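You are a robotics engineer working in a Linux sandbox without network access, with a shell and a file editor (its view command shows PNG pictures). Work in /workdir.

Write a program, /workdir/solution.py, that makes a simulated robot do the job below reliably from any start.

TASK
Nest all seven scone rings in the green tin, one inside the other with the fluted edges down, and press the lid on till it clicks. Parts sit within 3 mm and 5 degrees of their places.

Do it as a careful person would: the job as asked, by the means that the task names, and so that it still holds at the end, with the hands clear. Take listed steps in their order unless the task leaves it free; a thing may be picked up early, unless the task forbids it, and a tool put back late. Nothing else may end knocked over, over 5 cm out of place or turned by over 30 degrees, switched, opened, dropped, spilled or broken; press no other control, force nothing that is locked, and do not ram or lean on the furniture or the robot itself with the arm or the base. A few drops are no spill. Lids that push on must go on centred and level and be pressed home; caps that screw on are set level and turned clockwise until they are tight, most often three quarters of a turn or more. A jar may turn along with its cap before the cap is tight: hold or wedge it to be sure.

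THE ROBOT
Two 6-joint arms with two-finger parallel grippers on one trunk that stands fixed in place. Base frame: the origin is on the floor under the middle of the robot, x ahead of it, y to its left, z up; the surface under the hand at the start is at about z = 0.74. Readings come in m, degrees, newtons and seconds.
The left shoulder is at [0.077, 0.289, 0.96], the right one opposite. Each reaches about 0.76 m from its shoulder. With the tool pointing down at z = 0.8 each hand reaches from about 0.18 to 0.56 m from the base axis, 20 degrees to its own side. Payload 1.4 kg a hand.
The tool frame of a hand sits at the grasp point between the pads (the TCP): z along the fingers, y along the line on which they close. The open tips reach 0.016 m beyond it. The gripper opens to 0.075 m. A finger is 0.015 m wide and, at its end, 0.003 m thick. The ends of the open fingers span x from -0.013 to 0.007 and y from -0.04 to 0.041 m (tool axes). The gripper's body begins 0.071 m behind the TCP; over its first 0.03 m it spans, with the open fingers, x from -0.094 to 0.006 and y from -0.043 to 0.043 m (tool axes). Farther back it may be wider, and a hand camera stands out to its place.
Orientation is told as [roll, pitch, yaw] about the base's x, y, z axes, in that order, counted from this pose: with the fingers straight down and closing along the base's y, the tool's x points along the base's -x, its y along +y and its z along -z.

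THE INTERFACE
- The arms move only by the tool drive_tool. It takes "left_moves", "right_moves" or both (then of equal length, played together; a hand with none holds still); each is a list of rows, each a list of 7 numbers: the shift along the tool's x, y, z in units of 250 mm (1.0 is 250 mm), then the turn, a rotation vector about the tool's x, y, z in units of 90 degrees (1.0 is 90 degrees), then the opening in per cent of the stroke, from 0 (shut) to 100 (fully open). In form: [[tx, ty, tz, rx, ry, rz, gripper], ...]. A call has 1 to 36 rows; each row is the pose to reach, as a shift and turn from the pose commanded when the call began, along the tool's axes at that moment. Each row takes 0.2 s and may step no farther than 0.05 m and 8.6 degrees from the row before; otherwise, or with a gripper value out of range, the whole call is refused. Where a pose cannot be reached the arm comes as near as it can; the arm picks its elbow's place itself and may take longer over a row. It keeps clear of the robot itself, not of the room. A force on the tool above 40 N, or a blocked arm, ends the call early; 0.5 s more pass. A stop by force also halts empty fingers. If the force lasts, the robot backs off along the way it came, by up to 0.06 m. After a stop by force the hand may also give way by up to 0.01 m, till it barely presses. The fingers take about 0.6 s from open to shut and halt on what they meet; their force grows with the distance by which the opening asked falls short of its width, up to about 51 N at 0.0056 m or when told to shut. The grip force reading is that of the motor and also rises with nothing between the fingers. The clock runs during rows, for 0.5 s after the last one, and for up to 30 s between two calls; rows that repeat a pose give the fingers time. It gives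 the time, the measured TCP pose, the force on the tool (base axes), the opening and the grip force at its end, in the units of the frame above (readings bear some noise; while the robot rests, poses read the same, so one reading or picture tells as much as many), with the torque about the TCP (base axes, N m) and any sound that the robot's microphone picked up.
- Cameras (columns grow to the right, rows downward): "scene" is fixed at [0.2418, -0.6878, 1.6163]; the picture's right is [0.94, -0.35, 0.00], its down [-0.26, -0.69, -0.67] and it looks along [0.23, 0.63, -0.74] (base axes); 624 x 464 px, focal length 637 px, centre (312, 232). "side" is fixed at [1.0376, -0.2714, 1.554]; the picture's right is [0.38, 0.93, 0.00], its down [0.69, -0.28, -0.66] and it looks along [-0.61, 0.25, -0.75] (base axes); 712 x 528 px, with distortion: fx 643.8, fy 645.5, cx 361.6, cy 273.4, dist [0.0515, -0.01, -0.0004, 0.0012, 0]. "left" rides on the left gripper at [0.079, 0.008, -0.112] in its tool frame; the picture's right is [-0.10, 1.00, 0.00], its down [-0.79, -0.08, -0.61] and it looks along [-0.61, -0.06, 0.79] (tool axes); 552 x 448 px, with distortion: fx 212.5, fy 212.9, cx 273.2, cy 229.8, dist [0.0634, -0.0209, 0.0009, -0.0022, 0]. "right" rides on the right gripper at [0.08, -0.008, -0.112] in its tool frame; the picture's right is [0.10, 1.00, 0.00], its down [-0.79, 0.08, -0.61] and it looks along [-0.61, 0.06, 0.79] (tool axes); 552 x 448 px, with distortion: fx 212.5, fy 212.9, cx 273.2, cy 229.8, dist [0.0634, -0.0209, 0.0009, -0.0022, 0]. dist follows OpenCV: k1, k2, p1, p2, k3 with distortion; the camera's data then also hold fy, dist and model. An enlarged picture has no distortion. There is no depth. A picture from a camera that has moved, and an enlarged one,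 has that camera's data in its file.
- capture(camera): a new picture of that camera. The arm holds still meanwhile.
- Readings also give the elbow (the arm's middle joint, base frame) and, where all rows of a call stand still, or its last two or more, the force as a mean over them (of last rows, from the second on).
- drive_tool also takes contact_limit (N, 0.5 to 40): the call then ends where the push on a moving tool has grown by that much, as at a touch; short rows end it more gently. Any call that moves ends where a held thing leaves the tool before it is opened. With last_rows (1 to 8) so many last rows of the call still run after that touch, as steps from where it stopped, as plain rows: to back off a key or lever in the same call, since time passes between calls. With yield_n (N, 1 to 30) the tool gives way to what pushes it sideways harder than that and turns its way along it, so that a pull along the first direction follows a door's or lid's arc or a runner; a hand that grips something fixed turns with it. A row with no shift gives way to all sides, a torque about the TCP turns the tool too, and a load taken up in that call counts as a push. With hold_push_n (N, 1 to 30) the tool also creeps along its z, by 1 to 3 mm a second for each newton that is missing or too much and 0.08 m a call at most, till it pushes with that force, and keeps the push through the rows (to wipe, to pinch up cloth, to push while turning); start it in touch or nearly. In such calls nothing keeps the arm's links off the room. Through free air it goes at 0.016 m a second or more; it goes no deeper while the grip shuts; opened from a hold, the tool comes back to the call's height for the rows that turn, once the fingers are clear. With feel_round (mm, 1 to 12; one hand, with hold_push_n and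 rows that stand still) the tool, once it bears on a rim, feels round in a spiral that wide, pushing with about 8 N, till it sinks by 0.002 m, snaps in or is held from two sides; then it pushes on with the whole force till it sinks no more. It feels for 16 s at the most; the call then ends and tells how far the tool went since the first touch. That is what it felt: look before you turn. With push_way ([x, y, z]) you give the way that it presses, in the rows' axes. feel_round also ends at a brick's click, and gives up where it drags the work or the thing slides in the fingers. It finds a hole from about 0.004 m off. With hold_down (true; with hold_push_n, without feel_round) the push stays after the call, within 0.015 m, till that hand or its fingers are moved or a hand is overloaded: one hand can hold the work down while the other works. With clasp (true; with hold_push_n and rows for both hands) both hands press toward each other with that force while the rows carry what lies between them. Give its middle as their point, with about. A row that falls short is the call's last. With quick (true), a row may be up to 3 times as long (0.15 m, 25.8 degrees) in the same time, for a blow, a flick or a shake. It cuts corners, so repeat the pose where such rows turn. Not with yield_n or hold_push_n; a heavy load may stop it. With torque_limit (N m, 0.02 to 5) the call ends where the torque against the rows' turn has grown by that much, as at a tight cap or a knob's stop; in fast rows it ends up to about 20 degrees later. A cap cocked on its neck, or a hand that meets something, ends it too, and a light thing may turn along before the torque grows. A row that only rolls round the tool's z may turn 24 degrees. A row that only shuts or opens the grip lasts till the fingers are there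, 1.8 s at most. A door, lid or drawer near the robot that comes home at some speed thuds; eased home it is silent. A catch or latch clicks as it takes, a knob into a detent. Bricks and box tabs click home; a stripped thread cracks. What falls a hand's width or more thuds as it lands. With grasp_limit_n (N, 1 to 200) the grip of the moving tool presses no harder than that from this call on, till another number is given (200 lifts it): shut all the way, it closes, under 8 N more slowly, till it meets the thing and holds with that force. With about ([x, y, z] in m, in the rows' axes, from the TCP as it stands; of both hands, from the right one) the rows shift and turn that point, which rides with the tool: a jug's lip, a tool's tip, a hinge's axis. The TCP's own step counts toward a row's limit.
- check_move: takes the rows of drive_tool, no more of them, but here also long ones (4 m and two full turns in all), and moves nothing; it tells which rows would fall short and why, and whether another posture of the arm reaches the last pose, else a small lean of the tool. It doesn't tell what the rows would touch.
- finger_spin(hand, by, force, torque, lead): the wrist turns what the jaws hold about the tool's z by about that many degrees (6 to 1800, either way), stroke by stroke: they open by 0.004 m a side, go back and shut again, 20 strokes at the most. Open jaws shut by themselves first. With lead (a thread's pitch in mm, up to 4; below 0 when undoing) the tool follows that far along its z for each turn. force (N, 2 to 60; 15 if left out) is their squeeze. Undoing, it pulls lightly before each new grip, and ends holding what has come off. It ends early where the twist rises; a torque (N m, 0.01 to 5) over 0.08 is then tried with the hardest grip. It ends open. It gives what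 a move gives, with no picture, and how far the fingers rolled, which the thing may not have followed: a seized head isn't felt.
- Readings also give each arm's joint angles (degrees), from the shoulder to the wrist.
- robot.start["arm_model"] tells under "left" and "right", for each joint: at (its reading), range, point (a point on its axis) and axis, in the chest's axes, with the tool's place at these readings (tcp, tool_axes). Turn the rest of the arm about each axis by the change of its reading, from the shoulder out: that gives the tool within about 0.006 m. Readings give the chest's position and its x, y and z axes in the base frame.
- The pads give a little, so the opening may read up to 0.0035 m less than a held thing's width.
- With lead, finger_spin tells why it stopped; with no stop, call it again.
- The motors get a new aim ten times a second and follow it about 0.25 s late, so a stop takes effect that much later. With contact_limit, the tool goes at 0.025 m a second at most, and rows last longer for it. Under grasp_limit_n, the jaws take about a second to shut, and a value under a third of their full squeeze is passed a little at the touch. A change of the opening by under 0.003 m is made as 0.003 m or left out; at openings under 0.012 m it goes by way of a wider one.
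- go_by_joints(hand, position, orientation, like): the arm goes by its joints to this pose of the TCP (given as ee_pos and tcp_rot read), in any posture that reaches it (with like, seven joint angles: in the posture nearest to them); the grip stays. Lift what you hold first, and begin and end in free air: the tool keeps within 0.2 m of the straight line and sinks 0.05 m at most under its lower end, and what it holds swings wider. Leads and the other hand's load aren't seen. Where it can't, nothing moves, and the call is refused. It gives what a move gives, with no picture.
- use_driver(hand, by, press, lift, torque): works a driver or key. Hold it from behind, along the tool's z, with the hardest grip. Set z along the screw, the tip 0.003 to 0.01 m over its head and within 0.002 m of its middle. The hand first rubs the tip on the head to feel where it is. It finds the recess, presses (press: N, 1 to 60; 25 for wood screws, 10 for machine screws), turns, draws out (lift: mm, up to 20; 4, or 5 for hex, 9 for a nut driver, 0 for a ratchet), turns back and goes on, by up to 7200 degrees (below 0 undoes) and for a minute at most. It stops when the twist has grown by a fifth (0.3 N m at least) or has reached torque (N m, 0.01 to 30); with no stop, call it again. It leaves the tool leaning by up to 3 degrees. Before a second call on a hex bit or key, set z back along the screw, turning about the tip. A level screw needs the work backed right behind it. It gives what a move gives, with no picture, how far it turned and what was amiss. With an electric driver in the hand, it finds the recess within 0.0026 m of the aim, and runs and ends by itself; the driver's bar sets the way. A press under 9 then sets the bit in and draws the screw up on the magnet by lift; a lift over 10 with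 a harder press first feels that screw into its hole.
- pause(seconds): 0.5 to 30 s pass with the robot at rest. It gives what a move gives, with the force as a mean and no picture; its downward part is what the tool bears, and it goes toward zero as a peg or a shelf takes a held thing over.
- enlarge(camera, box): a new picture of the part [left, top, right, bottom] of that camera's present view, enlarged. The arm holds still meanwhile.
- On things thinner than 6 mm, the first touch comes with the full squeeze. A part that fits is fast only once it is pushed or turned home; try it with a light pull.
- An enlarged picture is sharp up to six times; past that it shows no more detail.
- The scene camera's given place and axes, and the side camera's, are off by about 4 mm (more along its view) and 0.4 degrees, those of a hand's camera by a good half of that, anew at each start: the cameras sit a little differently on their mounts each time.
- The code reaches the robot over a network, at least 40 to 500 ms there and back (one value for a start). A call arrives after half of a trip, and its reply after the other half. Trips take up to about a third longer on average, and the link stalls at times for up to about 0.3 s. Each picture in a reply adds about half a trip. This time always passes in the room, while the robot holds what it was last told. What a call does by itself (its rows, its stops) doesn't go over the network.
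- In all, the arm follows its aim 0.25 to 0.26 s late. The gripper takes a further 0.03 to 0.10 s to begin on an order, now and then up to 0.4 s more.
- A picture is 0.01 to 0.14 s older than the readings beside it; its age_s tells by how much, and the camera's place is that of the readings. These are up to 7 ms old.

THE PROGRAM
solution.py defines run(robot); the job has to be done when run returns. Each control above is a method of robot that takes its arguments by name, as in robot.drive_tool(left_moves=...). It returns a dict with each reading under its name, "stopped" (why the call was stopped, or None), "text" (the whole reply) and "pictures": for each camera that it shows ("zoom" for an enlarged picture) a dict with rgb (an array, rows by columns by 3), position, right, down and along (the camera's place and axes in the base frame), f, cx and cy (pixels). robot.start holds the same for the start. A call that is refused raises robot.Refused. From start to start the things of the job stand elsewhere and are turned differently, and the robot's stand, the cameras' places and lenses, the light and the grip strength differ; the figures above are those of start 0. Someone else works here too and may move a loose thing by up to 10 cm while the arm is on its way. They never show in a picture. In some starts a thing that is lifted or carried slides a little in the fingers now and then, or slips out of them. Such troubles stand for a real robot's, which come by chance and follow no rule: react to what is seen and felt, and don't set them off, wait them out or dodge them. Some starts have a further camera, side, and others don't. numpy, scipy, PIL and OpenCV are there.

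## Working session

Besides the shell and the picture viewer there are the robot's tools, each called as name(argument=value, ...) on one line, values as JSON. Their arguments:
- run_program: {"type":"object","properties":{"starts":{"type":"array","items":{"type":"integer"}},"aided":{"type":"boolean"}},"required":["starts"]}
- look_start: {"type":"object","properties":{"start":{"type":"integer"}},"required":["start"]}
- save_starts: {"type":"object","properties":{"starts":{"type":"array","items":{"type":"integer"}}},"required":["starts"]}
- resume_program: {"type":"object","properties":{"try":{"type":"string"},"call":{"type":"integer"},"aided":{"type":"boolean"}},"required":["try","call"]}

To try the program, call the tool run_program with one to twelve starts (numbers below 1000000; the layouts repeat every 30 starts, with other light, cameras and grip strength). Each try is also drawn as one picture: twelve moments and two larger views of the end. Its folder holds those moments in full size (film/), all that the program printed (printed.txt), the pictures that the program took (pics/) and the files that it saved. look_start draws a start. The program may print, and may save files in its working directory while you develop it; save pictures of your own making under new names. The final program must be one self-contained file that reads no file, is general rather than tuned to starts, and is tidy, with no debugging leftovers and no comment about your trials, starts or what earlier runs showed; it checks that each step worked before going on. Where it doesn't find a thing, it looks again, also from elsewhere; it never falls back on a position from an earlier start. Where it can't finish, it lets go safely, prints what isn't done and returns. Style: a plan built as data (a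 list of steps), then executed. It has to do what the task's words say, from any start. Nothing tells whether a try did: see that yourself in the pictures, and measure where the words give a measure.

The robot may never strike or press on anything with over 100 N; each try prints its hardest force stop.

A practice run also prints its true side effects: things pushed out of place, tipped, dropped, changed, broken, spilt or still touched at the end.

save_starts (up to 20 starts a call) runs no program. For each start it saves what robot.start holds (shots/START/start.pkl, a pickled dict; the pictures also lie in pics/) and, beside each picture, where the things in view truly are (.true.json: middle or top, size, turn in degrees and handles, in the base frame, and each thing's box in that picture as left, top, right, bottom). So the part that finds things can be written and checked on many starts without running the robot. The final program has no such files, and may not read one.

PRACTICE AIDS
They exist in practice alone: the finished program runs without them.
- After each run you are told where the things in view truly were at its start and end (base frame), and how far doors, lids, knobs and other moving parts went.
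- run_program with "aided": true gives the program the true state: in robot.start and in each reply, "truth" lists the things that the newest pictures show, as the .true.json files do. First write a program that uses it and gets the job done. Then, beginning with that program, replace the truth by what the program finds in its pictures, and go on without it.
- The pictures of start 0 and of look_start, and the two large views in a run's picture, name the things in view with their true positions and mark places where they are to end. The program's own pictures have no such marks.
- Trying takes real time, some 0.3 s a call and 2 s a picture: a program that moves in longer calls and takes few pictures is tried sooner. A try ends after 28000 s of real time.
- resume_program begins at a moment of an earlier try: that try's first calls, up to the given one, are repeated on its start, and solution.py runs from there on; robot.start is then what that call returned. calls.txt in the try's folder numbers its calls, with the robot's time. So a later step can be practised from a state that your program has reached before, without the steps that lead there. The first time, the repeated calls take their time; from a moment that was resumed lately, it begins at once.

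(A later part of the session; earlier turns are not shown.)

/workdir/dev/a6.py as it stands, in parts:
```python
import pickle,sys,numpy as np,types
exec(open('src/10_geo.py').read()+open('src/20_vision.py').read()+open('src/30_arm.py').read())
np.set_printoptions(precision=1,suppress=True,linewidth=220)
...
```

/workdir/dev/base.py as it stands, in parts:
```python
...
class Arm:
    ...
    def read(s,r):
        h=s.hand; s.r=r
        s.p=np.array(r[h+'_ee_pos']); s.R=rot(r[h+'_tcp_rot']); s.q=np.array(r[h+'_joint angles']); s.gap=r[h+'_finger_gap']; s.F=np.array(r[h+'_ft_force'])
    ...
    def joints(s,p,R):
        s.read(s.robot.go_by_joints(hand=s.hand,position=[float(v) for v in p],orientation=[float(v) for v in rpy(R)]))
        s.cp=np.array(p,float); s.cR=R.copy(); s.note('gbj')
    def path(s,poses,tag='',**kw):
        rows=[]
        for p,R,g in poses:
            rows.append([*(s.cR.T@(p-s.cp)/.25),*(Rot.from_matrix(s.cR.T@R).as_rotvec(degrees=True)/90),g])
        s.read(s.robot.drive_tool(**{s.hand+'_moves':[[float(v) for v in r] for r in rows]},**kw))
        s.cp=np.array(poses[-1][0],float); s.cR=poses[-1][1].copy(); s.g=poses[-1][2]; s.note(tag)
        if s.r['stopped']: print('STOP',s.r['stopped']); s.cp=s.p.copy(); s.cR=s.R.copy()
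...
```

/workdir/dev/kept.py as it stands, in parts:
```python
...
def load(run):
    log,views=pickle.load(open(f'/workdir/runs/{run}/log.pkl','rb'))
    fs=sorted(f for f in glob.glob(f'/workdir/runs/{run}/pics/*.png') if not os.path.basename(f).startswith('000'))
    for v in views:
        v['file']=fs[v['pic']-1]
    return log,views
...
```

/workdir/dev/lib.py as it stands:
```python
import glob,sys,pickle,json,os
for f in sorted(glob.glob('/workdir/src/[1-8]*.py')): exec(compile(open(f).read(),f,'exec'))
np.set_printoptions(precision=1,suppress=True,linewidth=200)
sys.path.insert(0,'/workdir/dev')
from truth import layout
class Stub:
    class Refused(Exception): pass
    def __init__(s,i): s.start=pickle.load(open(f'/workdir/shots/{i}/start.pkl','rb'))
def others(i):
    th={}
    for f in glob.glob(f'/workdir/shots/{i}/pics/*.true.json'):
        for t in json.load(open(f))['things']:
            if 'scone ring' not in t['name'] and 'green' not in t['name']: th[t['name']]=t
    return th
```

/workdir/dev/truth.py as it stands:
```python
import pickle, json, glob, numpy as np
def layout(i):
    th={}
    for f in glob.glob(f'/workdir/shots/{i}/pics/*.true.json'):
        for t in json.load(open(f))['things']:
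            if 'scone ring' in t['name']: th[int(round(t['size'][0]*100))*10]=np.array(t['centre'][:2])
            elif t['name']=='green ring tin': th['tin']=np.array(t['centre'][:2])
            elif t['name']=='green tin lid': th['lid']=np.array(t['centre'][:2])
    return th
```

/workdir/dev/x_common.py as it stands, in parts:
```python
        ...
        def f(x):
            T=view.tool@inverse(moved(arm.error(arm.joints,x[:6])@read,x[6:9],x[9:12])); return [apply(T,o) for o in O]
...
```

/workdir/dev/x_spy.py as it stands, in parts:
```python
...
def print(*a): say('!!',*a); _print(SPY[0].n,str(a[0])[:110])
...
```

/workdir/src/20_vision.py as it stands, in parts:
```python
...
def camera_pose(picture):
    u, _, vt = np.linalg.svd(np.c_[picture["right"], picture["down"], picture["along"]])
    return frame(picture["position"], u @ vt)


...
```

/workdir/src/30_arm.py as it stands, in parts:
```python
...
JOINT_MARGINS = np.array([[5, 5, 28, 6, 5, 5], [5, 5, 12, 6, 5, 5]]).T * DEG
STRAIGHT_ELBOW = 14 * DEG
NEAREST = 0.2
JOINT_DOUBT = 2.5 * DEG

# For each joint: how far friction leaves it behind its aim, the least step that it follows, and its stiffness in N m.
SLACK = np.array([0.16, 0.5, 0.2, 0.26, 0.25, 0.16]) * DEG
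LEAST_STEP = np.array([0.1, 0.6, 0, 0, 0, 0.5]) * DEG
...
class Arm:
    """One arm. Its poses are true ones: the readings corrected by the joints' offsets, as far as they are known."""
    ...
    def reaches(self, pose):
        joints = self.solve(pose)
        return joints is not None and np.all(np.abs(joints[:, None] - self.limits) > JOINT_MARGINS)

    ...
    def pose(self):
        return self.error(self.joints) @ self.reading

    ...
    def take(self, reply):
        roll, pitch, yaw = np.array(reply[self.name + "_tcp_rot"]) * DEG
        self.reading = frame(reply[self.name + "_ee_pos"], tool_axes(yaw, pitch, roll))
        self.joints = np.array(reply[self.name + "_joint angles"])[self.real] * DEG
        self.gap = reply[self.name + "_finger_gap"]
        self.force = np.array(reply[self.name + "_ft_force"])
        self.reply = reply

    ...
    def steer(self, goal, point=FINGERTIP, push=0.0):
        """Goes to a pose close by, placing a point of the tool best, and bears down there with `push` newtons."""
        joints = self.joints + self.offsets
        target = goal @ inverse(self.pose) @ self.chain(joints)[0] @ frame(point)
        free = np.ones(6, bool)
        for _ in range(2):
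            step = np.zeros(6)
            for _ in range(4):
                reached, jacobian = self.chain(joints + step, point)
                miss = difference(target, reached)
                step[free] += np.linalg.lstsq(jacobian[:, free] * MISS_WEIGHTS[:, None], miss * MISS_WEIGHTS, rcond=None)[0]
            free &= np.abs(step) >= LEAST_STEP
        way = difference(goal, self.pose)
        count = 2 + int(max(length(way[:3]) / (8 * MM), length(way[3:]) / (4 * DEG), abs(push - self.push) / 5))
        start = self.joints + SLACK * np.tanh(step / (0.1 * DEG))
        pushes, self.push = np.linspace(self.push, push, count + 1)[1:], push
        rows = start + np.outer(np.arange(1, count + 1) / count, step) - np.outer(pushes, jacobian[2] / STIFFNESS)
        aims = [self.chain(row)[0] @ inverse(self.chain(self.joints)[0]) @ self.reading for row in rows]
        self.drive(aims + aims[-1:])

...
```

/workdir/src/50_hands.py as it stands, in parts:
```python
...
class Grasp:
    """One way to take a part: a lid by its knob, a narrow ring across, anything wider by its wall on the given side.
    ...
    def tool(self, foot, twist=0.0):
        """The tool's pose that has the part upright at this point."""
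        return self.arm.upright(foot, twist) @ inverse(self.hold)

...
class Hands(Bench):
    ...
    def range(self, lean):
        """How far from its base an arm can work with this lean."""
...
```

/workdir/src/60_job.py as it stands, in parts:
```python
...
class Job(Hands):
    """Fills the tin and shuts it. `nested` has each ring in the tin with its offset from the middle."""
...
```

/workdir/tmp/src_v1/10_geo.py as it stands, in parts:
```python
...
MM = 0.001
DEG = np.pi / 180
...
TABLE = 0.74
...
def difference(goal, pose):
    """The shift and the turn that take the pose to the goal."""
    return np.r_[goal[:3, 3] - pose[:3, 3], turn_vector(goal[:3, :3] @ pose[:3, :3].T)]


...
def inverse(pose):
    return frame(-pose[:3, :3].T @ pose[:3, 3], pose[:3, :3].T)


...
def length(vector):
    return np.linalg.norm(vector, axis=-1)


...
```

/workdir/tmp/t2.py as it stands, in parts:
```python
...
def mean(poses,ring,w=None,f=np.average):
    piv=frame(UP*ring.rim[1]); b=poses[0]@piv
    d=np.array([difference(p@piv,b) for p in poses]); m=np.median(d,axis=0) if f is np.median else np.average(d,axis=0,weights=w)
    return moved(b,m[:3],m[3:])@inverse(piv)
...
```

```bash
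cd /workdir && python - <<'E'
import sys; sys.path.insert(0,'dev')
from lib import *
log,views=pickle.load(open('runs/024_start68/log.pkl','rb'))
for n,k,kw,r in log:
    if 92<=n<=97 or 103<=n<=107 or 113<=n<=116:
        print(n,k[:5],r.get('clock'),np.array(r.get('left_ee_pos',[0]))*1000,r.get('left_tcp_rot'),r.get('left_joint angles'),[(np.array(p['position'])*1000,np.array(p['along'])*100,p.get('age_s')) for p in r['pictures'].values()])
print(log[95][3]['text'][-500:])
E
```

```text
92 drive 125.1 [717.3 114.  814.9] [43.8, -0.8, -103.8] [20.4, 73.1, 0.0, 41.6, 21.7, 94.0, -84.6] []
93 enlar None [0] None None [(array([666.7, 211.4, 898.3]), array([ 33.7, -71.9, -60.8]), 0.055)]
94 drive 127.5 [726.2 116.1 790.1] [42.3, -0.7, -103.4] [20.0, 82.9, 0.0, 26.4, 28.6, 93.9, -84.6] []
95 enlar None [0] None None [(array([677.2, 210.7, 876.4]), array([ 33.1, -71.2, -61.8]), 0.043)]
96 drive 129.3 [724.9 114.9 771.8] [41.7, -0.6, -103.5] [20.1, 85.7, 0.0, 24.5, 28.2, 94.0, -84.6] []
97 enlar None [0] None None [(array([676.4, 210.3, 856.3]), array([ 32.1, -70.9, -62.8]), 0.039)]
103 drive 142.3 [716.3 111.4 809.9] [42.9, -0.5, -104.3] [20.7, 74.4, 0.0, 39.6, 23.2, 94.0, -85.0] []
104 enlar None [0] None None [(array([668. , 207.2, 895.3]), array([ 32.8, -71.6, -61.6]), 0.044)]
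105 drive 144.6 [721.8 117.6 773.3] [40.4, -0.6, -103.7] [19.9, 85.2, 0.0, 24.3, 30.3, 93.6, -84.9] []
106 enlar None [0] None None [(array([677.4, 211. , 865.8]), array([ 31.4, -71. , -63.1]), 0.035)]
107 drive 146.5 [727.9 115.6 837.2] [42.7, -0.8, -103.9] [19.9, 81.3, 0.0, 19.2, 36.9, 93.5, -85.0] []
113 drive 158.7 [710.8 113.8 804.6] [41.1, -0.3, -104.2] [20.7, 74.3, 0.0, 39.9, 24.9, 94.0, -85.0] []
114 enlar None [0] None None [(array([664.8, 208. , 893.1]), array([ 30.9, -71. , -63.2]), 0.037)]
115 drive 160.8 [722.2 119.5 778.6] [40.9, -0.5, -103.4] [19.8, 83.2, 0.0, 27.5, 28.5, 93.8, -84.8] []
116 enlar None [0] None None [(array([677.2, 212.7, 871.7]), array([ 32.5, -71.1, -62.4]), 0.056)]
-84.6]
left_elbow: [0.3259, 0.202, 0.9799]
right_ee_pos: [0.2272, -0.3972, 0.965]
right_tcp_rot: [-0.7, 2.0, -30.3]
right_ft_force: [0.0, 0.5, -0.2]
right_wrist_torque: [-0.06, -0.01, -0.02]
right_finger_gap: 0.0751
right_grip_force: 0.1
right_joint angles: [-29.8, -5.6, 0.0, 113.7, 73.9, 90.7, 0.5]
right_elbow: [0.0549, -0.2971, 1.2229]
left joints allow a turn about the tool's z of: [30.0, 0.0]
chest position: [-0.0001, 0.0, 0.96]
chest axes: [[1.0, 0.0, 0.0], [0.0, 1.0, 0.0], [0.0, 0.0, 1.0]]
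```

```bash
cd /workdir && cat > tmp/st.py <<'E'
import sys; sys.path.insert(0,'dev')
from lib import *
np.set_printoptions(precision=2)
S=pickle.load(open('runs/024_start69/steers.pkl','rb'))
for s in S:
    if 329<=s['call']<=360: print(s['call'],s['want'].round(1),s['miss'].round(1),'dq',s['dq']/DEG,'e',s['e']/DEG)
# motion between the drive's reading and the next picture
D=[]
for run in ['024_start69','024_start64','024_start65','019_start60','019_start67']:
    log,_=pickle.load(open(f'runs/{run}/log.pkl','rb')); st=Stub(int(run[-2:])%30); arms={n:Arm(st,n) for n in('left','right')}; ref={}
    for (n,k,kw,r),(n2,k2,kw2,r2) in zip(log,log[1:]):
        if k=='drive_tool' and k2=='enlarge' and kw2['camera']+'_moves' in kw:
            a=arms[kw2['camera']]; a.take(r); m=inverse(a.reading)@camera_pose(r2['pictures']['zoom']); ref.setdefault(a.name,[]).append((length(a.reading[:2,3]-a.base),m[:3,3]))
    for v in ref.values():
        med=np.median([x[1] for x in v],0); D+=[(x[0],length(x[1]-med)*1000) for x in v]
D=np.array(D)
for lo,hi in((.2,.4),(.4,.5),(.5,.55),(.55,.6),(.6,.7)):
    d=D[(D[:,0]>lo)&(D[:,0]<hi),1]; print(lo,hi,len(d),np.percentile(d,[50,90,99,100]))
E
python tmp/st.py
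```

```text
329 [ -0.9  -0.9 -14.5] [-1.4 -0.5 -2.8] dq [ 0.1  0.9  2.6 -3.4  0.4  0.2] e [ 0.06  0.27 -0.05 -0.1   0.19 -0.14]
332 [ 0.5  0.3 -3.3] [-0.3 -0.2 -0.4] dq [-0.1  0.   0.9 -1.2 -0.1  0. ] e [ 0.03 -0.03  0.15 -0.22 -0.18 -0.07]
335 [  0.5  -0.3 -10.4] [ 0.7  0.6 -1.5] dq [ 0.1  1.8 -0.1 -1.1  0.2  0. ] e [-0.12  0.31 -0.18  0.04  0.01 -0.12]
338 [-0.4 -0.5 -7.9] [-1.  -0.1 -2.7] dq [-0.1  0.8  0.9 -1.6 -0.2  0.2] e [-0.06  0.17  0.15 -0.18 -0.09 -0.04]
341 [ 0.5 -0.7 -4. ] [-1.4  0.4 -2.2] dq [ 0.   1.2 -0.5  0.1  0.2  0. ] e [ 0.    0.27 -0.32  0.27  0.36  0.  ]
344 [ 1.3 -0.5  2.5] [-1.6  1.7 -2.2] dq [ 0.3  0.  -0.1  0.2  0.4  0. ] e [ 0.14 -0.02 -0.7   0.64  0.69 -0.06]
347 [ 1.3 -0.2  2.5] [-1.7  0.5 -1. ] dq [ 0.4  0.  -0.3  0.6  0.8 -0.1] e [ 0.11  0.02 -0.49  0.31  0.28  0.02]
350 [ 2.3 -0.7  0.5] [ 2.2 -0.1  1.6] dq [ 0.  -0.1 -0.4 -0.4  0.2  0.1] e [ 0.02  0.04  0.13 -0.22  0.23 -0.08]
353 [-2.3 -0.1 -1.5] [-1.2  0.4 -0.1] dq [-0.2  0.2  0.1  0.5 -0.4  0.2] e [-0.26 -0.08  0.31 -0.19 -0.4  -0.12]
356 [ 1.1 -0.9  0.3] [1.1 0.6 0.1] dq [-0.2  0.1 -0.2 -0.2 -0.4 -0.4] e [-0.2  -0.14  0.18 -0.29 -0.22 -0.38]
359 [-1.1 -1.1 -0.2] [-1.1 -0.   0.5] dq [-0.1 -0.1  0.   0.5  0.1  0.1] e [-0.16 -0.    0.17 -0.14 -0.13 -0.06]
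0.2 0.4 185 [0.25 0.43 0.68 0.85]
0.4 0.5 281 [0.3  0.59 1.35 1.54]
0.5 0.55 166 [0.35 0.98 1.99 2.91]
0.55 0.6 162 [0.33 0.78 1.74 3.07]
0.6 0.7 19 [0.36 0.71 0.93 0.98]
```

```bash
cd /workdir && cat > dev/slack.py <<'E'
import sys; sys.path.insert(0,'dev')
from lib import *
np.set_printoptions(precision=2)
A=[]
for run in sorted(glob.glob(f'runs/{sys.argv[1]}*')):
    S=[dict(s,run=run[-2:]) for s in pickle.load(open(f'{run}/steers.pkl','rb')) if s['who'] in('close_in','lift') and not s['push'] and s['r']<.6]; A+=S
def fit(S,name):
    if len(S)<15: return
    out=[]
    for j in range(6):
        d=np.array([(s['dq'][j],s['e'][j]) for s in S])/DEG; p,m=d[d[:,0]>.25,1],d[d[:,0]<-.25,1]
        out.append('%5.2f/%5.2f'%(np.median(p) if len(p)>2 else np.nan,np.median(m) if len(m)>2 else np.nan))
    M=np.array([s['miss'] for s in S if s['who']=='close_in'])
    print('%-16s %3d'%(name,len(S)),' '.join(out),'miss',M.mean(0).round(1),M.std(0).round(1))
if len(sys.argv)>2:
  for run in sorted({s['run'] for s in A}):
    for arm in('left','right'): fit([s for s in A if s['run']==run and s['arm']==arm and not s['held']],run+arm+' empty'); fit([s for s in A if s['run']==run and s['arm']==arm and s['held']],run+arm+' held')
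fit([s for s in A if not s['held']],'empty')
for k in([90,80,70],[60,50],[40,30],['lid']): fit([s for s in A if s['held'] in k],str(k))
for nm,f in(('down',lambda w:w[2]<-3),('up',lambda w:w[2]>3),('level',lambda w:abs(w[2])<=3)): fit([s for s in A if f(s['want']) and s['who']=='close_in'],nm)
E
python dev/slack.py 024 1
cat > dev/land.py <<'E'
import sys; sys.path.insert(0,'dev')
from lib import *
rows=[]
for run in sorted(sum([glob.glob(f'runs/{a}*') for a in sys.argv[1].split(',')],[])):
    log,views=pickle.load(open(f'{run}/log.pkl','rb')); last=None
    for v in views:
        if v['tag']=='tin' and 'mid' in v: last=v
        elif v['tag']=='tin' and v['who']=='seated' and last and v['call']-last['call']<6 and last['held'] in v['inside']:
            k=last['held']; off,sup=v['inside'][k]; Z=last['Z']; t=(np.array(v['truth'][k]['centre'])-v['truth']['tin']['centre'])@Z*1000
            rows.append((k,*last['mid'],*(np.r_[off,0]@Z*1000)[:2],*t[:2],*last['err'][:2],sup)); 
            if len(sys.argv)>2 or length(t[:2])>2.1: print(run[5:],v['call'],k,'mid',last['mid'],'err',last['err'],'landed',(np.r_[off,0]@Z*1000)[:2],'true',t[:2],'sup %.2f'%sup)
            last=None
R=np.array(rows); np.set_printoptions(precision=2)
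for nm,s in(('wall',R[:,0]>60),('60,50',(R[:,0]<=60)&(R[:,0]>40)),('40,30',R[:,0]<=40)):
    r=R[s]; print(nm,len(r),'landed',r[:,4:6].mean(0),r[:,4:6].std(0),'shift',(r[:,4:6]-r[:,1:3]).mean(0),(r[:,4:6]-r[:,1:3]).std(0),'err',r[:,8:10].mean(0),r[:,8:10].std(0),'seat est-true',(r[:,4:6]-r[:,6:8]).mean(0),(r[:,4:6]-r[:,6:8]).std(0))
E
python dev/land.py 024 1
```

```text
64left empty      18   nan/-0.23  0.36/-0.58  0.22/-0.28  0.30/-0.35   nan/  nan   nan/  nan miss [-0.6 -0.2 -0.6] [0.7 0.5 1. ]
64left held       30   nan/  nan  0.17/-0.49  0.20/-0.32  0.23/-0.28  0.11/  nan   nan/  nan miss [-0.8  0.4 -1.1] [1.1 0.5 1.3]
65right empty     40   nan/-0.09  0.52/-0.56  0.16/-0.23  0.10/-0.26   nan/-0.08   nan/  nan miss [-0.6 -0.1 -0.3] [1.2 0.6 1.1]
69left empty      41  0.18/  nan  0.35/-0.49  0.09/-0.09  0.11/-0.17  0.11/-0.26   nan/  nan miss [-0.1  0.4 -0.2] [1.  0.5 1.6]
69left held       42  0.21/-0.12  0.36/-0.65  0.12/-0.27  0.19/-0.19  0.26/-0.17  0.10/  nan miss [-0.8  0.2 -0.7] [1.  0.6 1.1]
69right empty     36   nan/  nan  0.21/-0.61  0.19/-0.16  0.37/-0.41   nan/  nan   nan/  nan miss [-0.3  0.2 -1. ] [0.9 0.5 1.6]
69right held      51  0.11/-0.01  0.18/-0.32  0.18/-0.22  0.10/-0.20  0.23/-0.16   nan/  nan miss [-0.2  0.1 -0.8] [1.1 0.5 1.3]
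empty            140  0.18/-0.12  0.36/-0.55  0.16/-0.18  0.28/-0.28  0.10/-0.13   nan/-0.15 miss [-0.3  0.1 -0.5] [1.  0.6 1.4]
[90, 80, 70]      62  0.15/-0.11  0.27/-0.49  0.20/-0.35  0.26/-0.22  0.17/-0.09   nan/  nan miss [-0.8  0.2 -1. ] [1.1 0.6 1.3]
[60, 50]          33  0.11/  nan  0.15/-0.55  0.20/-0.03 -0.02/-0.22  0.19/-0.22   nan/  nan miss [-0.1  0.2 -0.7] [1.2 0.5 1.3]
[40, 30]          19  0.16/-0.12  0.38/-0.30 -0.10/-0.41  0.24/-0.05  0.33/-0.26   nan/  nan miss [-0.6  0.2 -0.9] [0.8 0.5 1.1]
down             141  0.15/-0.12  0.33/-0.67  0.20/-0.16  0.08/-0.28  0.14/-0.13  0.10/  nan miss [-0.5  0.1 -0.8] [1.  0.6 1.5]
level             73  0.16/ 0.01  0.08/-0.48 -0.05/-0.11  0.09/-0.15  0.27/-0.17   nan/-0.15 miss [-0.3  0.2 -0.3] [1.2 0.5 1.1]
024_start64 165 90 mid [-0.5  0.  15.6] err [ 0.5  0.3 -0.4] landed [-1. -0.] true [-1.  -0.3] sup 0.63
024_start64 201 80 mid [ 0.7 -0.2  9.7] err [ 0.4  0.8 -0.3] landed [ 1.  -0.4] true [ 1.3 -0.7] sup 0.59
024_start64 255 70 mid [ 1.  -1.  10.9] err [ 0.4  1.  -0.1] landed [ 0.6 -1. ] true [ 0.3 -1. ] sup 0.62
024_start69 142 90 mid [ 0.3  0.3 16.7] err [ 0.3  0.3 -0.3] landed [ 0.6 -0.4] true [0. 0.] sup 0.71
024_start69 195 80 mid [-0.5  0.  10.9] err [ 0.1 -0.7 -0.1] landed [-0.4  1.3] true [-0.7  0.7] sup 0.63
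024_start69 240 70 mid [-0.4  0.8 10.3] err [0.3 0.1 0.3] landed [2.6 1.4] true [2.9 1.3] sup 0.60
024_start69 309 60 mid [ 1.3 -0.7 10.3] err [ 0.6 -0.   0.3] landed [ 0.8 -1.2] true [ 0.  -1.4] sup 0.74
024_start69 426 50 mid [ 0.7 -1.2 10.3] err [0.6 0.2 0.3] landed [ 0.4 -1.3] true [ 0.  -1.4] sup 0.73
024_start69 480 40 mid [-0.6  0.1  9.6] err [0.1 0.7 0.6] landed [-0.4 -0.6] true [-0.1 -1.4] sup 0.70
024_start69 526 30 mid [-0.2 -0.  12. ] err [-0.9  0.7  1. ] landed [ 1.1 -1.7] true [ 0.7 -2.1] sup 0.70
wall 6 landed [0.58 0.16] [1.12 0.89] shift [0.49 0.17] [1.17 0.63] err [0.33 0.28] [0.11 0.54] seat est-true [0.11 0.14] [0.34 0.3 ]
60,50 2 landed [ 0.6  -1.22] [0.18 0.07] shift [-0.38 -0.24] [0.15 0.18] err [0.62 0.07] [0.02 0.1 ] seat est-true [0.58 0.19] [0.18 0.07]
40,30 2 landed [ 0.35 -1.18] [0.73 0.56] shift [ 0.77 -1.19] [0.54 0.52] err [-0.41  0.69] [0.53 0.04] seat est-true [0.01 0.58] [0.33 0.22]
```

```bash
cd /workdir && cat > dev/slack2.py <<'E'
import sys; sys.path.insert(0,'dev')
from lib import *
S=[s for a in sys.argv[1].split(',') for run in sorted(glob.glob(f'runs/{a}*')) for s in pickle.load(open(f'{run}/steers.pkl','rb')) if s['who']=='close_in' and s['r']<.56]
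edges=[-9,-2,-1,-.6,-.4,-.25,-.1,.1,.25,.4,.6,1,2,9]
print(len(S),edges)
for j in range(6):
    d=np.array([(s['dq'][j]+s['e'][j],s['dq'][j],s['e'][j]) for s in S])/DEG
    print('J%d'%(j+1),' '.join('%5.2f±%.2f'%(np.mean(x[:,2]),np.std(x[:,2])) if len(x)>3 else '     -    ' for a,b in zip(edges,edges[1:]) for x in [d[(d[:,0]>a)&(d[:,0]<=b)]]))
# is e autocorrelated beyond its sign?
for j in range(1,5):
    r=np.array([s['e'][j]/DEG-[0,.4,.17,.22,.18][j]*np.tanh((s['dq'][j]+s['e'][j])/DEG/.3) for s in S]); print(j+1,'mean %.2f sd %.2f lag1 %.2f lag3 %.2f lag10 %.2f'%(r.mean(),r.std(),*[np.corrcoef(r[k:],r[:-k])[0,1] for k in(1,3,10)]))
E
python dev/slack2.py 024
```

```text
209 [-9, -2, -1, -0.6, -0.4, -0.25, -0.1, 0.1, 0.25, 0.4, 0.6, 1, 2, 9]
J1      -          -     -0.16±0.13 -0.18±0.07 -0.14±0.07 -0.05±0.09 -0.01±0.07  0.11±0.09  0.15±0.08  0.17±0.06  0.21±0.12  0.20±0.09      -    
J2      -          -          -          -          -     -0.13±0.10 -0.02±0.09 -0.01±0.11      -          -          -      0.33±0.22  0.42±0.25
J3 -0.37±0.43 -0.43±0.33 -0.25±0.27 -0.12±0.25 -0.03±0.26 -0.14±0.09 -0.19±0.41      -     -0.09±0.21  0.21±0.34  0.18±0.25  0.19±0.40  0.28±0.47
J4 -0.27±0.32 -0.32±0.34 -0.18±0.31 -0.17±0.26 -0.22±0.17  0.03±0.17      -          -      0.03±0.23  0.16±0.17  0.21±0.24  0.25±0.13      -    
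J5      -          -     -0.29±0.17 -0.23±0.13 -0.21±0.08 -0.11±0.09 -0.04±0.07  0.09±0.08  0.16±0.11  0.23±0.13  0.23±0.12  0.38±0.16      -    
J6      -          -     -0.31±0.17      -          -     -0.02±0.10 -0.02±0.08      -          -          -      0.29±0.21      -          -    
2 mean -0.03 sd 0.18 lag1 0.14 lag3 0.16 lag10 -0.01
3 mean -0.01 sd 0.37 lag1 0.31 lag3 0.12 lag10 0.04
4 mean -0.05 sd 0.30 lag1 0.23 lag3 0.07 lag10 0.02
5 mean -0.02 sd 0.13 lag1 0.26 lag3 0.02 lag10 -0.08
```

```bash
cd /workdir && python - <<'E'
def sub(f,a,b):
    s=open(f).read(); assert a in s,(f,a); open(f,'w').write(s.replace(a,b))
f='src/30_arm.py'
sub(f,'NEAREST = 0.2\n','NEAREST = 0.23\nNEAREST_CAMERA = 0.1\n')
sub(f,'[0.16, 0.5, 0.2, 0.26, 0.25, 0.16]','[0.16, 0.36, 0.17, 0.22, 0.22, 0.16]')
sub(f,'''        return joints is not None and np.all(np.abs(joints[:, None] - self.limits) > JOINT_MARGINS)''','''        return (joints is not None and np.all(np.abs(joints[:, None] - self.limits) > JOINT_MARGINS)
                and length((pose @ self.mount)[:2, 3] - self.base) > NEAREST_CAMERA)''')
sub(f,'''        way = difference(goal, self.pose)
        count = 2 + int(max(length(way[:3]) / (8 * MM), length(way[3:]) / (4 * DEG), abs(push - self.push) / 5))''','''        count = 2 + int(max(length(goal[:3, 3] - self.pose[:3, 3]) / (8 * MM), np.abs(step).max() / (2 * DEG), abs(push - self.push) / 5))''')
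E
python - <<'E'
import sys; sys.path.insert(0,'dev')
from lib import *
j=Job(Stub(0)); a=j.arms[0]; print(a.limits/DEG)
near=[]
for i in range(30):
    for k,v in layout(i).items():
        p=np.array(v['centre'] if isinstance(v,dict) else v)[:2]; d=min(length(p-b.base) for b in j.arms)
        if d<.235: near.append((i,k,round(float(d),3)))
print(near)
for part in (j.rings[3],j.rings[0],j.lid):
  for lean in (0,6,12,20):
    o=[]
    for tw in (0,20,40,60):
        g=Grasp(a,part,lean*DEG,1); ok=[d for d in np.arange(.1,.3,.005) if all(a.reaches(g.tool(np.r_[a.base+[d,0],TABLE+z],tw*DEG)) for z in(0,.07))]; o.append(round(float(ok[0]),3))
    print(part.name,lean,o)
E
```

```text
[[-148.  173.]
 [ -88.  118.]
 [   2.  175.]
 [ -88.   88.]
 [   2.  178.]
 [-118.  118.]]
[(3, 50, 0.213), (4, 60, 0.173), (8, 60, 0.216), (12, 40, 0.19), (12, 60, 0.189)]
the 60 mm ring 0 [0.185, 0.18, 0.16, 0.125]
the 60 mm ring 6 [0.195, 0.19, 0.165, 0.135]
the 60 mm ring 12 [0.205, 0.2, 0.165, 0.15]
the 60 mm ring 20 [0.22, 0.21, 0.175, 0.16]
the 90 mm ring 0 [0.17, 0.195, 0.2, 0.18]
the 90 mm ring 6 [0.18, 0.205, 0.205, 0.18]
the 90 mm ring 12 [0.19, 0.22, 0.21, 0.185]
the 90 mm ring 20 [0.205, 0.23, 0.22, 0.205]
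the lid 0 [0.185, 0.18, 0.16, 0.125]
the lid 6 [0.195, 0.19, 0.165, 0.14]
the lid 12 [0.205, 0.2, 0.165, 0.155]
the lid 20 [0.22, 0.21, 0.18, 0.165]
```

```bash
cd /workdir && ls && wc -l src/*.py && cat mk.sh && cat src/00*.py src/10_geo.py src/20_vision.py
```

```text
dev
mk.sh
pics
runs
shots
solution.py
src
start0
tmp
  100 src/10_geo.py
  233 src/20_vision.py
  121 src/25_parts.py
  201 src/30_arm.py
  222 src/40_bench.py
  198 src/50_hands.py
  150 src/60_job.py
   37 src/90_run.py
 1262 total
#!/bin/sh
# mk.sh [extra files]: builds solution.py from src (plus dev wrappers)
cd /workdir && cat src/*.py "$@" | python -c "
import sys,re
s=sys.stdin.read()
s=re.sub(r'\n+(# -{10,})',r'\n\n\n\1',s)
open('solution.py','w').write(s.rstrip()+'\n')" && python -m py_compile solution.py && rm -rf __pycache__
"""Nests seven scone rings in their tin, the largest first, and presses the lid on.

Lengths are in metres and angles in radians unless a name says otherwise. A pose is a 4 x 4 matrix in the base frame.
"""
import itertools
from dataclasses import dataclass

import cv2
import numpy as np
from scipy import ndimage

MM = 0.001
DEG = np.pi / 180
UP = np.array([0.0, 0.0, 1.0])
TABLE = 0.74

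# The fingers, in tool axes: where they end, their edge that faces the camera, and how they grow from the tip up.
TIP_Z = 16 * MM
FINGER_FRONT = 6.5 * MM
FINGERTIP = np.array([FINGER_FRONT, 0, TIP_Z])
FINGER_HEIGHTS = np.array([0.0, 26.7, 72.0]) * MM
FINGER_THICKNESS = np.array([2.95, 7.65, 27.0]) * MM
FINGER_BACK = np.array([-6.6, -28.1, -72.0]) * MM
STROKE = 75 * MM


# ------------------------------------------------------------------------------------------------------- geometry

def turn(vector):
    return cv2.Rodrigues(np.array(vector, float))[0]


def turn_vector(rotation):
    return cv2.Rodrigues(np.ascontiguousarray(rotation))[0].ravel()


def frame(position, rotation=np.eye(3)):
    pose = np.eye(4)
    pose[:3, :3], pose[:3, 3] = rotation, position
    return pose


def moved(pose, shift, vector=(0, 0, 0)):
    """The pose shifted, and turned about its own origin, both along the base axes."""
    return frame(pose[:3, 3] + shift, turn(vector) @ pose[:3, :3])


def difference(goal, pose):
    """The shift and the turn that take the pose to the goal."""
    return np.r_[goal[:3, 3] - pose[:3, 3], turn_vector(goal[:3, :3] @ pose[:3, :3].T)]


def apply(pose, points):
    return points @ pose[:3, :3].T + pose[:3, 3]


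def inverse(pose):
    return frame(-pose[:3, :3].T @ pose[:3, 3], pose[:3, :3].T)


def tool_axes(yaw, pitch=0.0, roll=0.0):
    return turn([0, 0, yaw]) @ turn([0, pitch, 0]) @ turn([roll, 0, 0]) @ np.diag([-1.0, 1.0, -1.0])


def bearing(vector):
    return np.arctan2(vector[1], vector[0])


def toward(angle):
    return np.array([np.cos(angle), np.sin(angle)])


def length(vector):
    return np.linalg.norm(vector, axis=-1)


def unit(vector):
    return vector / (length(vector)[..., None] + 1e-12)


def arc(radius, z, start, end, count=96):
    """Points on a level arc, as dense as `count` points round a whole circle."""
    angles = np.linspace(start, end, max(round((end - start) * count / (2 * np.pi)), 4), endpoint=False)
    return np.c_[radius * toward(angles).T, np.full(len(angles), z)]


def circle(radius, z=0.0, count=96):
    return arc(radius, z, 0, 2 * np.pi, count)


def finger_section(height):
    """A finger's thickness and the x of its far edge at this height over its tip."""
    return np.interp(height, FINGER_HEIGHTS, FINGER_THICKNESS), np.interp(height, FINGER_HEIGHTS, FINGER_BACK)


def finger_corners(gap, side, heights):
    return np.array([[x, side * (gap / 2 + y), TIP_Z - height] for height in heights
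                     for thickness, back in [finger_section(height)] for x in (FINGER_FRONT, back) for y in (0, thickness)])


# --------------------------------------------------------------------------------------------------------- vision

RIM = 1 * MM
PROFILE_STEP = 0.25 * MM


def soft(value, half):
    return value / (np.abs(value) + half)


def edge_response(kind, slope):
    """How much an outline of this kind shows. slope(d) gives brightness and greenness steps d further out."""
    if kind == "ring":
        inner, outer = (soft(side * (slope(-side * RIM) + slope(-side * RIM / 2))[..., 0], 0.3) for side in (1, -1))
        return (np.maximum(inner, -0.3 * inner) + np.maximum(outer, -0.3 * outer)) / 2
    here = slope(0)
    bright, green = soft(here[..., 0], 0.25), soft(here[..., 1], 0.1)
    if kind == "tin":
        return 0.7 * np.maximum(green, 0) + 0.3 * np.abs(bright)
    if kind == "lid":
        return 0.5 * np.maximum(-green, 0) + 0.5 * np.maximum(bright, -0.4 * bright)
    return 0.6 * np.maximum(bright, -0.4 * bright) + 0.4 * np.maximum(green, 0)


def camera_pose(picture):
    u, _, vt = np.linalg.svd(np.c_[picture["right"], picture["down"], picture["along"]])
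    return frame(picture["position"], u @ vt)


class View:
    """A picture with its camera's pose; a hand's picture also has the tool's pose at that moment."""

    def __init__(self, picture, pose=None, tool=None):
        self.picture, self.tool = picture, tool
        self.pose = camera_pose(picture) if pose is None else pose
        logs = np.log(picture["rgb"].astype(np.float32) + 20)
        self.layers = np.dstack([logs.mean(2), logs[..., 1] - logs[..., 0], logs[..., 1] - logs[..., 2]])
        self.clear = np.zeros(logs.shape[:2], np.uint8)
        self.clear[3:-3, 3:-3] = 1

    def depth(self, points):
        return np.maximum((points - self.pose[:3, 3]) @ self.pose[:3, 2], 2 * MM)

    def project(self, points):
        picture = self.picture
        x, y = np.moveaxis((points - self.pose[:3, 3]) @ self.pose[:3, :2], -1, 0) / self.depth(points)
        if "dist" in picture:
            k1, k2, p1, p2, _ = picture["dist"]
            r = np.minimum(x * x + y * y, 3.0)
            k = 1 + k1 * r + k2 * r * r
            x, y = x * k + 2 * p1 * x * y + p2 * (r + 2 * x * x), y * k + p1 * (r + 2 * y * y) + 2 * p2 * x * y
        return np.stack([picture["cx"] + picture["f"] * x, picture["cy"] + picture.get("fy", picture["f"]) * y], -1) - 0.5

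    def sample(self, pixels):
        return cv2.remap(self.layers, pixels.astype(np.float32), None, cv2.INTER_LINEAR, borderMode=cv2.BORDER_REPLICATE)

    def shows(self, pixels):
        return cv2.remap(self.clear, np.atleast_2d(pixels)[None].astype(np.float32) if pixels.ndim == 2
                         else pixels.astype(np.float32), None, cv2.INTER_NEAREST).reshape(pixels.shape[:-1]) > 0

    def cover(self, corners, margin=1.2 * MM):
        """Marks what the convex body with these corners hides."""
        hull = cv2.convexHull(np.clip(self.project(corners), -3e4, 3e4).round().astype(np.int32))
        width = 1 + 2 * round(margin * self.picture["f"] / self.depth(corners).max())
        cv2.fillConvexPoly(self.clear, hull, 0)
        cv2.polylines(self.clear, [hull], True, 0, width)

    def cover_gripper(self, tool, gap):
        for side, heights in itertools.product((1, -1), (FINGER_HEIGHTS[:2], FINGER_HEIGHTS[1:])):
            self.cover(apply(tool, finger_corners(gap, side, heights)))
        reach = 36 * MM + gap / 2
        self.cover(apply(tool, np.array(list(itertools.product((-0.094, 0.008), (-reach, reach), (-0.056, -0.15))))))

    def across(self, kind, points, reach):
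        """The response along the normals of an outline, whose points run anticlockwise as the camera sees them."""
        pixels = self.project(points)
        along = unit(np.gradient(pixels, axis=0))
        outward = np.c_[-along[:, 1], along[:, 0]]
        scale = self.picture["f"] / self.depth(points)
        steps = round((reach + 3 * MM) / PROFILE_STEP)
        offsets = np.arange(-steps, steps + 1) * PROFILE_STEP
        rays = pixels[:, None] + outward[:, None] * np.outer(scale, offsets)[..., None]
        profiles = sum(self.sample(rays + k * along[:, None]) for k in (-1.5, 0, 1.5)) / 3
        blur = max(1.2, 0.6 / np.median(scale) / PROFILE_STEP)
        slopes = ndimage.gaussian_filter1d(profiles, blur, axis=1, order=1, mode="nearest") * blur * 2.5
        response = edge_response(kind, lambda d: np.roll(slopes, -round(d / PROFILE_STEP), axis=1))
        return pixels, outward / scale[:, None], offsets, response

    def responses(self, kind, points):
        """The responses right on an outline, at those of its points that are in view."""
        pixels, _, offsets, response = self.across(kind, points, 0)
        return response[:, np.abs(offsets) < 0.4 * MM].max(1)[self.shows(pixels)]

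    def fit(self, kinds, outlines, spreads, windows):
        """The x that lays outlines(x) on the picture's edges, given how far each of its numbers may be from zero."""
        x, prior = np.zeros(len(spreads)), np.diag(1 / np.square(spreads))
        for window in np.array(windows) * MM:
            varied = [outlines(x + 1e-5 * axis) for axis in np.eye(len(x))]
            rows, misses, weights = [], [], []
            for index, (kind, points) in enumerate(zip(kinds, outlines(x))):
                pixels, normals, offsets, response = self.across(kind, points, window)
                best = (response * np.exp(-0.5 * (offsets / window) ** 2) * (np.abs(offsets) < 1.3 * window)).argmax(1)
                before, peak, after = (response[np.arange(len(best)), np.clip(best + k, 0, len(offsets) - 1)] for k in (-1, 0, 1))
                fraction = np.clip(0.5 * (before - after) / np.minimum(before - 2 * peak + after, -1e-6), -1, 1)
                others = self.project(np.array([other[index] for other in varied]))
                rows.append(np.sum((others - pixels) * normals, -1).T / 1e-5)
                misses.append(offsets[best] + fraction * PROFILE_STEP)
                weights.append(self.shows(pixels) * np.clip((peak - 0.08) / 0.4, 0, 1))
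            rows, misses, weights = np.vstack(rows), np.concatenate(misses), np.concatenate(weights)
            step = np.zeros(len(x))
            for scale in (1.0, 0.6, 0.4, 0.3, 0.3):
                trust = weights / (1 + ((misses - rows @ step) / (scale * window)) ** 2) ** 2 / (0.5 * MM) ** 2
                step = np.linalg.solve(rows.T @ (rows * trust[:, None]) + prior, rows.T @ (trust * misses) - prior @ x)
            x += step
        return x

    def fit_bead(self, outline, spreads):
        """Like fit, from close by and finer: centres outline(x) between the two edges of a ring's rolled rim."""
        x, prior = np.zeros(len(spreads)), np.diag(1 / np.square(spreads))
        offsets = np.arange(-30, 31) * RIM / 10
        for first in range(3):
            points = outline(x)
            pixels = self.project(points)
            along = unit(np.gradient(pixels, axis=0))
            outward = np.c_[-along[:, 1], along[:, 0]]

            def shift(others):
                return np.sum((self.project(others) - pixels) * outward, -1) / 1e-5

            scale = np.abs(shift(points + 1e-5 * unit(np.cross(points - self.pose[:3, 3], np.gradient(points, axis=0)))))
            rows = np.array([shift(outline(x + 1e-5 * axis)) / scale for axis in np.eye(len(x))]).T
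            rays = pixels[:, None] + outward[:, None] * np.outer(scale, offsets)[..., None]
            profiles = sum(self.sample(rays + k * along[:, None]) for k in range(-2, 3)) / 5
            blur = 1.2 / np.median(scale) / (RIM / 10)
            slopes = ndimage.gaussian_filter1d(profiles, blur, axis=1, order=1, mode="nearest") * blur * 2.5
            edges = soft(length(slopes * [1, 1.4, 1.4]), 0.02)
            seen, step = self.shows(pixels), np.zeros(len(x))
            likelihood = np.exp(4 * sum(ndimage.shift(edges, (0, side * 9.5), order=1, mode="nearest") for side in (1, -1)))
            for width in np.repeat((0.5, 0.4, 0.3, 0.2, 0.15)[first:], 4) * MM:
                weights = likelihood * np.exp(-0.5 * ((offsets - (rows @ step)[:, None]) / width) ** 2) + 1e-30
                misses, trust = weights @ offsets / weights.sum(1), seen / (0.25 * MM) ** 2
                step = np.linalg.solve(rows.T @ (rows * trust[:, None]) + prior, rows.T @ (trust * misses) - prior @ x)
            x += step
        return x

    def flatten(self, plane, half, cell):
        """The picture as seen square on to a plane, around that plane's origin, and where it is in view."""
        axis = np.arange(-round(half / cell), round(half / cell) + 1) * cell
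        points = apply(plane, np.dstack([*np.meshgrid(axis, axis), np.zeros((len(axis),) * 2)]))
        pixels = self.project(points)
        return self.sample(pixels), self.shows(pixels) & (self.depth(points) > 0.05), axis

    def circles(self, kind, radii, plane, half, cell=0.5 * MM, count=3):
        """For each radius the likeliest circles of this kind in a plane: lists of (score, centre)."""
        pad = int((max(radii) + 2 * RIM) / cell) + 2
        layers, seen, axis = self.flatten(plane, half + pad * cell, cell)
        blur = max(0.8, 0.6 * self.depth(plane[:3, 3]) / self.picture["f"] / cell)
        dx, dy = (ndimage.gaussian_filter(layers[..., :2], (blur, blur, 0), order=order) * blur * 2.5
                  for order in ((0, 1, 0), (1, 0, 0)))

        def shifted(image, offset):
            matrix = np.float32([[1, 0, offset[0] / cell], [0, 1, offset[1] / cell]])
            return cv2.warpAffine(image, matrix, image.shape[1::-1], flags=cv2.INTER_LINEAR | cv2.WARP_INVERSE_MAP)

        size = len(axis) - 2 * pad
        sums, counts = np.zeros((2, len(radii), size, size), np.float32)
        for angle in np.arange(48) * np.pi / 24:
            c, s = toward(angle).astype(np.float32)
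            slope = dx * c + dy * s
            response = edge_response(kind, lambda d: shifted(slope, d * toward(angle)) if d else slope)
            response = (response - 0.6 * np.abs(soft(dy[..., 0] * c - dx[..., 0] * s, 0.25))) * seen
            for index, radius in enumerate(radii):
                i, j = np.round(pad + radius * toward(angle) / cell).astype(int)
                sums[index] += response[j:j + size, i:i + size]
                counts[index] += seen[j:j + size, i:i + size]
        found = []
        for scores in sums / np.sqrt(48 * np.maximum(counts, 24)):
            rows, columns = np.nonzero(scores == cv2.dilate(scores, np.ones((9, 9), np.uint8)))
            best = np.argsort(-scores[rows, columns])[:count]
            found.append([(float(scores[r, c]), apply(plane, np.array([axis[c + pad], axis[r + pad], 0])))
                          for r, c in zip(rows[best], columns[best])])
        return found


def distinct(candidates, apart=0.01):
    """Of (score, point) pairs, the best ones that lie apart, the very best first."""
    kept = []
    for score, point in sorted(candidates, key=lambda candidate: -candidate[0]):
        if all(length(point - other) > apart for _, other in kept):
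            kept.append((score, point))
    return kept


def finger_outlines(gap):
    """The edges of the open fingers that stand out against the table, in tool axes."""
    outlines = []
    for side in (1, -1):
        def point(height, back, outer):
            thickness, far = finger_section(height)
            return np.array([far if back else FINGER_FRONT, side * (gap / 2 + (thickness if outer else 0.025 * height)), TIP_Z - height])
        tip = np.linspace(point(0, False, True), point(0, False, False), 9)[3:7]
        edges = [np.linspace(point(56 * MM, False, True), point(30 * MM, False, True), 12),
                 np.linspace(point(24 * MM, False, True), point(2 * MM, False, True), 14), tip,
                 np.linspace(point(0, False, False), point(0, True, False), 8)[1:-1],
                 np.linspace(point(3 * MM, True, False), point(26 * MM, True, False), 12)]
        outlines += [edge[::side] for edge in edges]
    return outlines


def enlarged(robot, camera, whole, points):
    """An enlarged picture that holds these points, which the view `whole` of that camera locates."""
    size = np.array(whole.clear.shape[::-1])
    pixels = np.clip(whole.project(points), 0, size)
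    half = size * np.clip(np.max(np.ptp(pixels, axis=0) / size), 1 / 5, 1) / 2
    middle = np.clip((pixels.min(0) + pixels.max(0)) / 2, half, size - half)
    box = np.r_[middle - half, middle + half].round().astype(int).tolist()
    return robot.enlarge(camera=camera, box=box)["pictures"]["zoom"]


def mosaic(robot, camera, split):
    """A sharp picture of all that a camera sees, pieced together from enlarged ones."""
    whole = robot.start["pictures"][camera]
    size = np.array(whole["rgb"].shape[1::-1])
    picture = {key: split * whole[key] for key in ("f", "cx", "cy")}
    picture["rgb"] = np.zeros((*split * size[::-1], 3), np.uint8)
    for corner in np.array(list(itertools.product(range(split), repeat=2))):
        box = np.clip([corner * size // split - 4, (corner + 1) * size // split + 4], 0, size)
        tile = robot.enlarge(camera=camera, box=box.ravel().tolist())["pictures"]["zoom"]
        scale = picture["f"] / tile["f"]
        shift = [picture[key] - scale * tile[key] + (scale - 1) / 2 for key in ("cx", "cy")]
        cv2.warpAffine(tile["rgb"], np.c_[np.eye(2) * scale, shift], (split * size).tolist(), picture["rgb"],
                       borderMode=cv2.BORDER_TRANSPARENT)
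    return {**tile, **picture}cat: 'src/00*.py': No such file or directory
```

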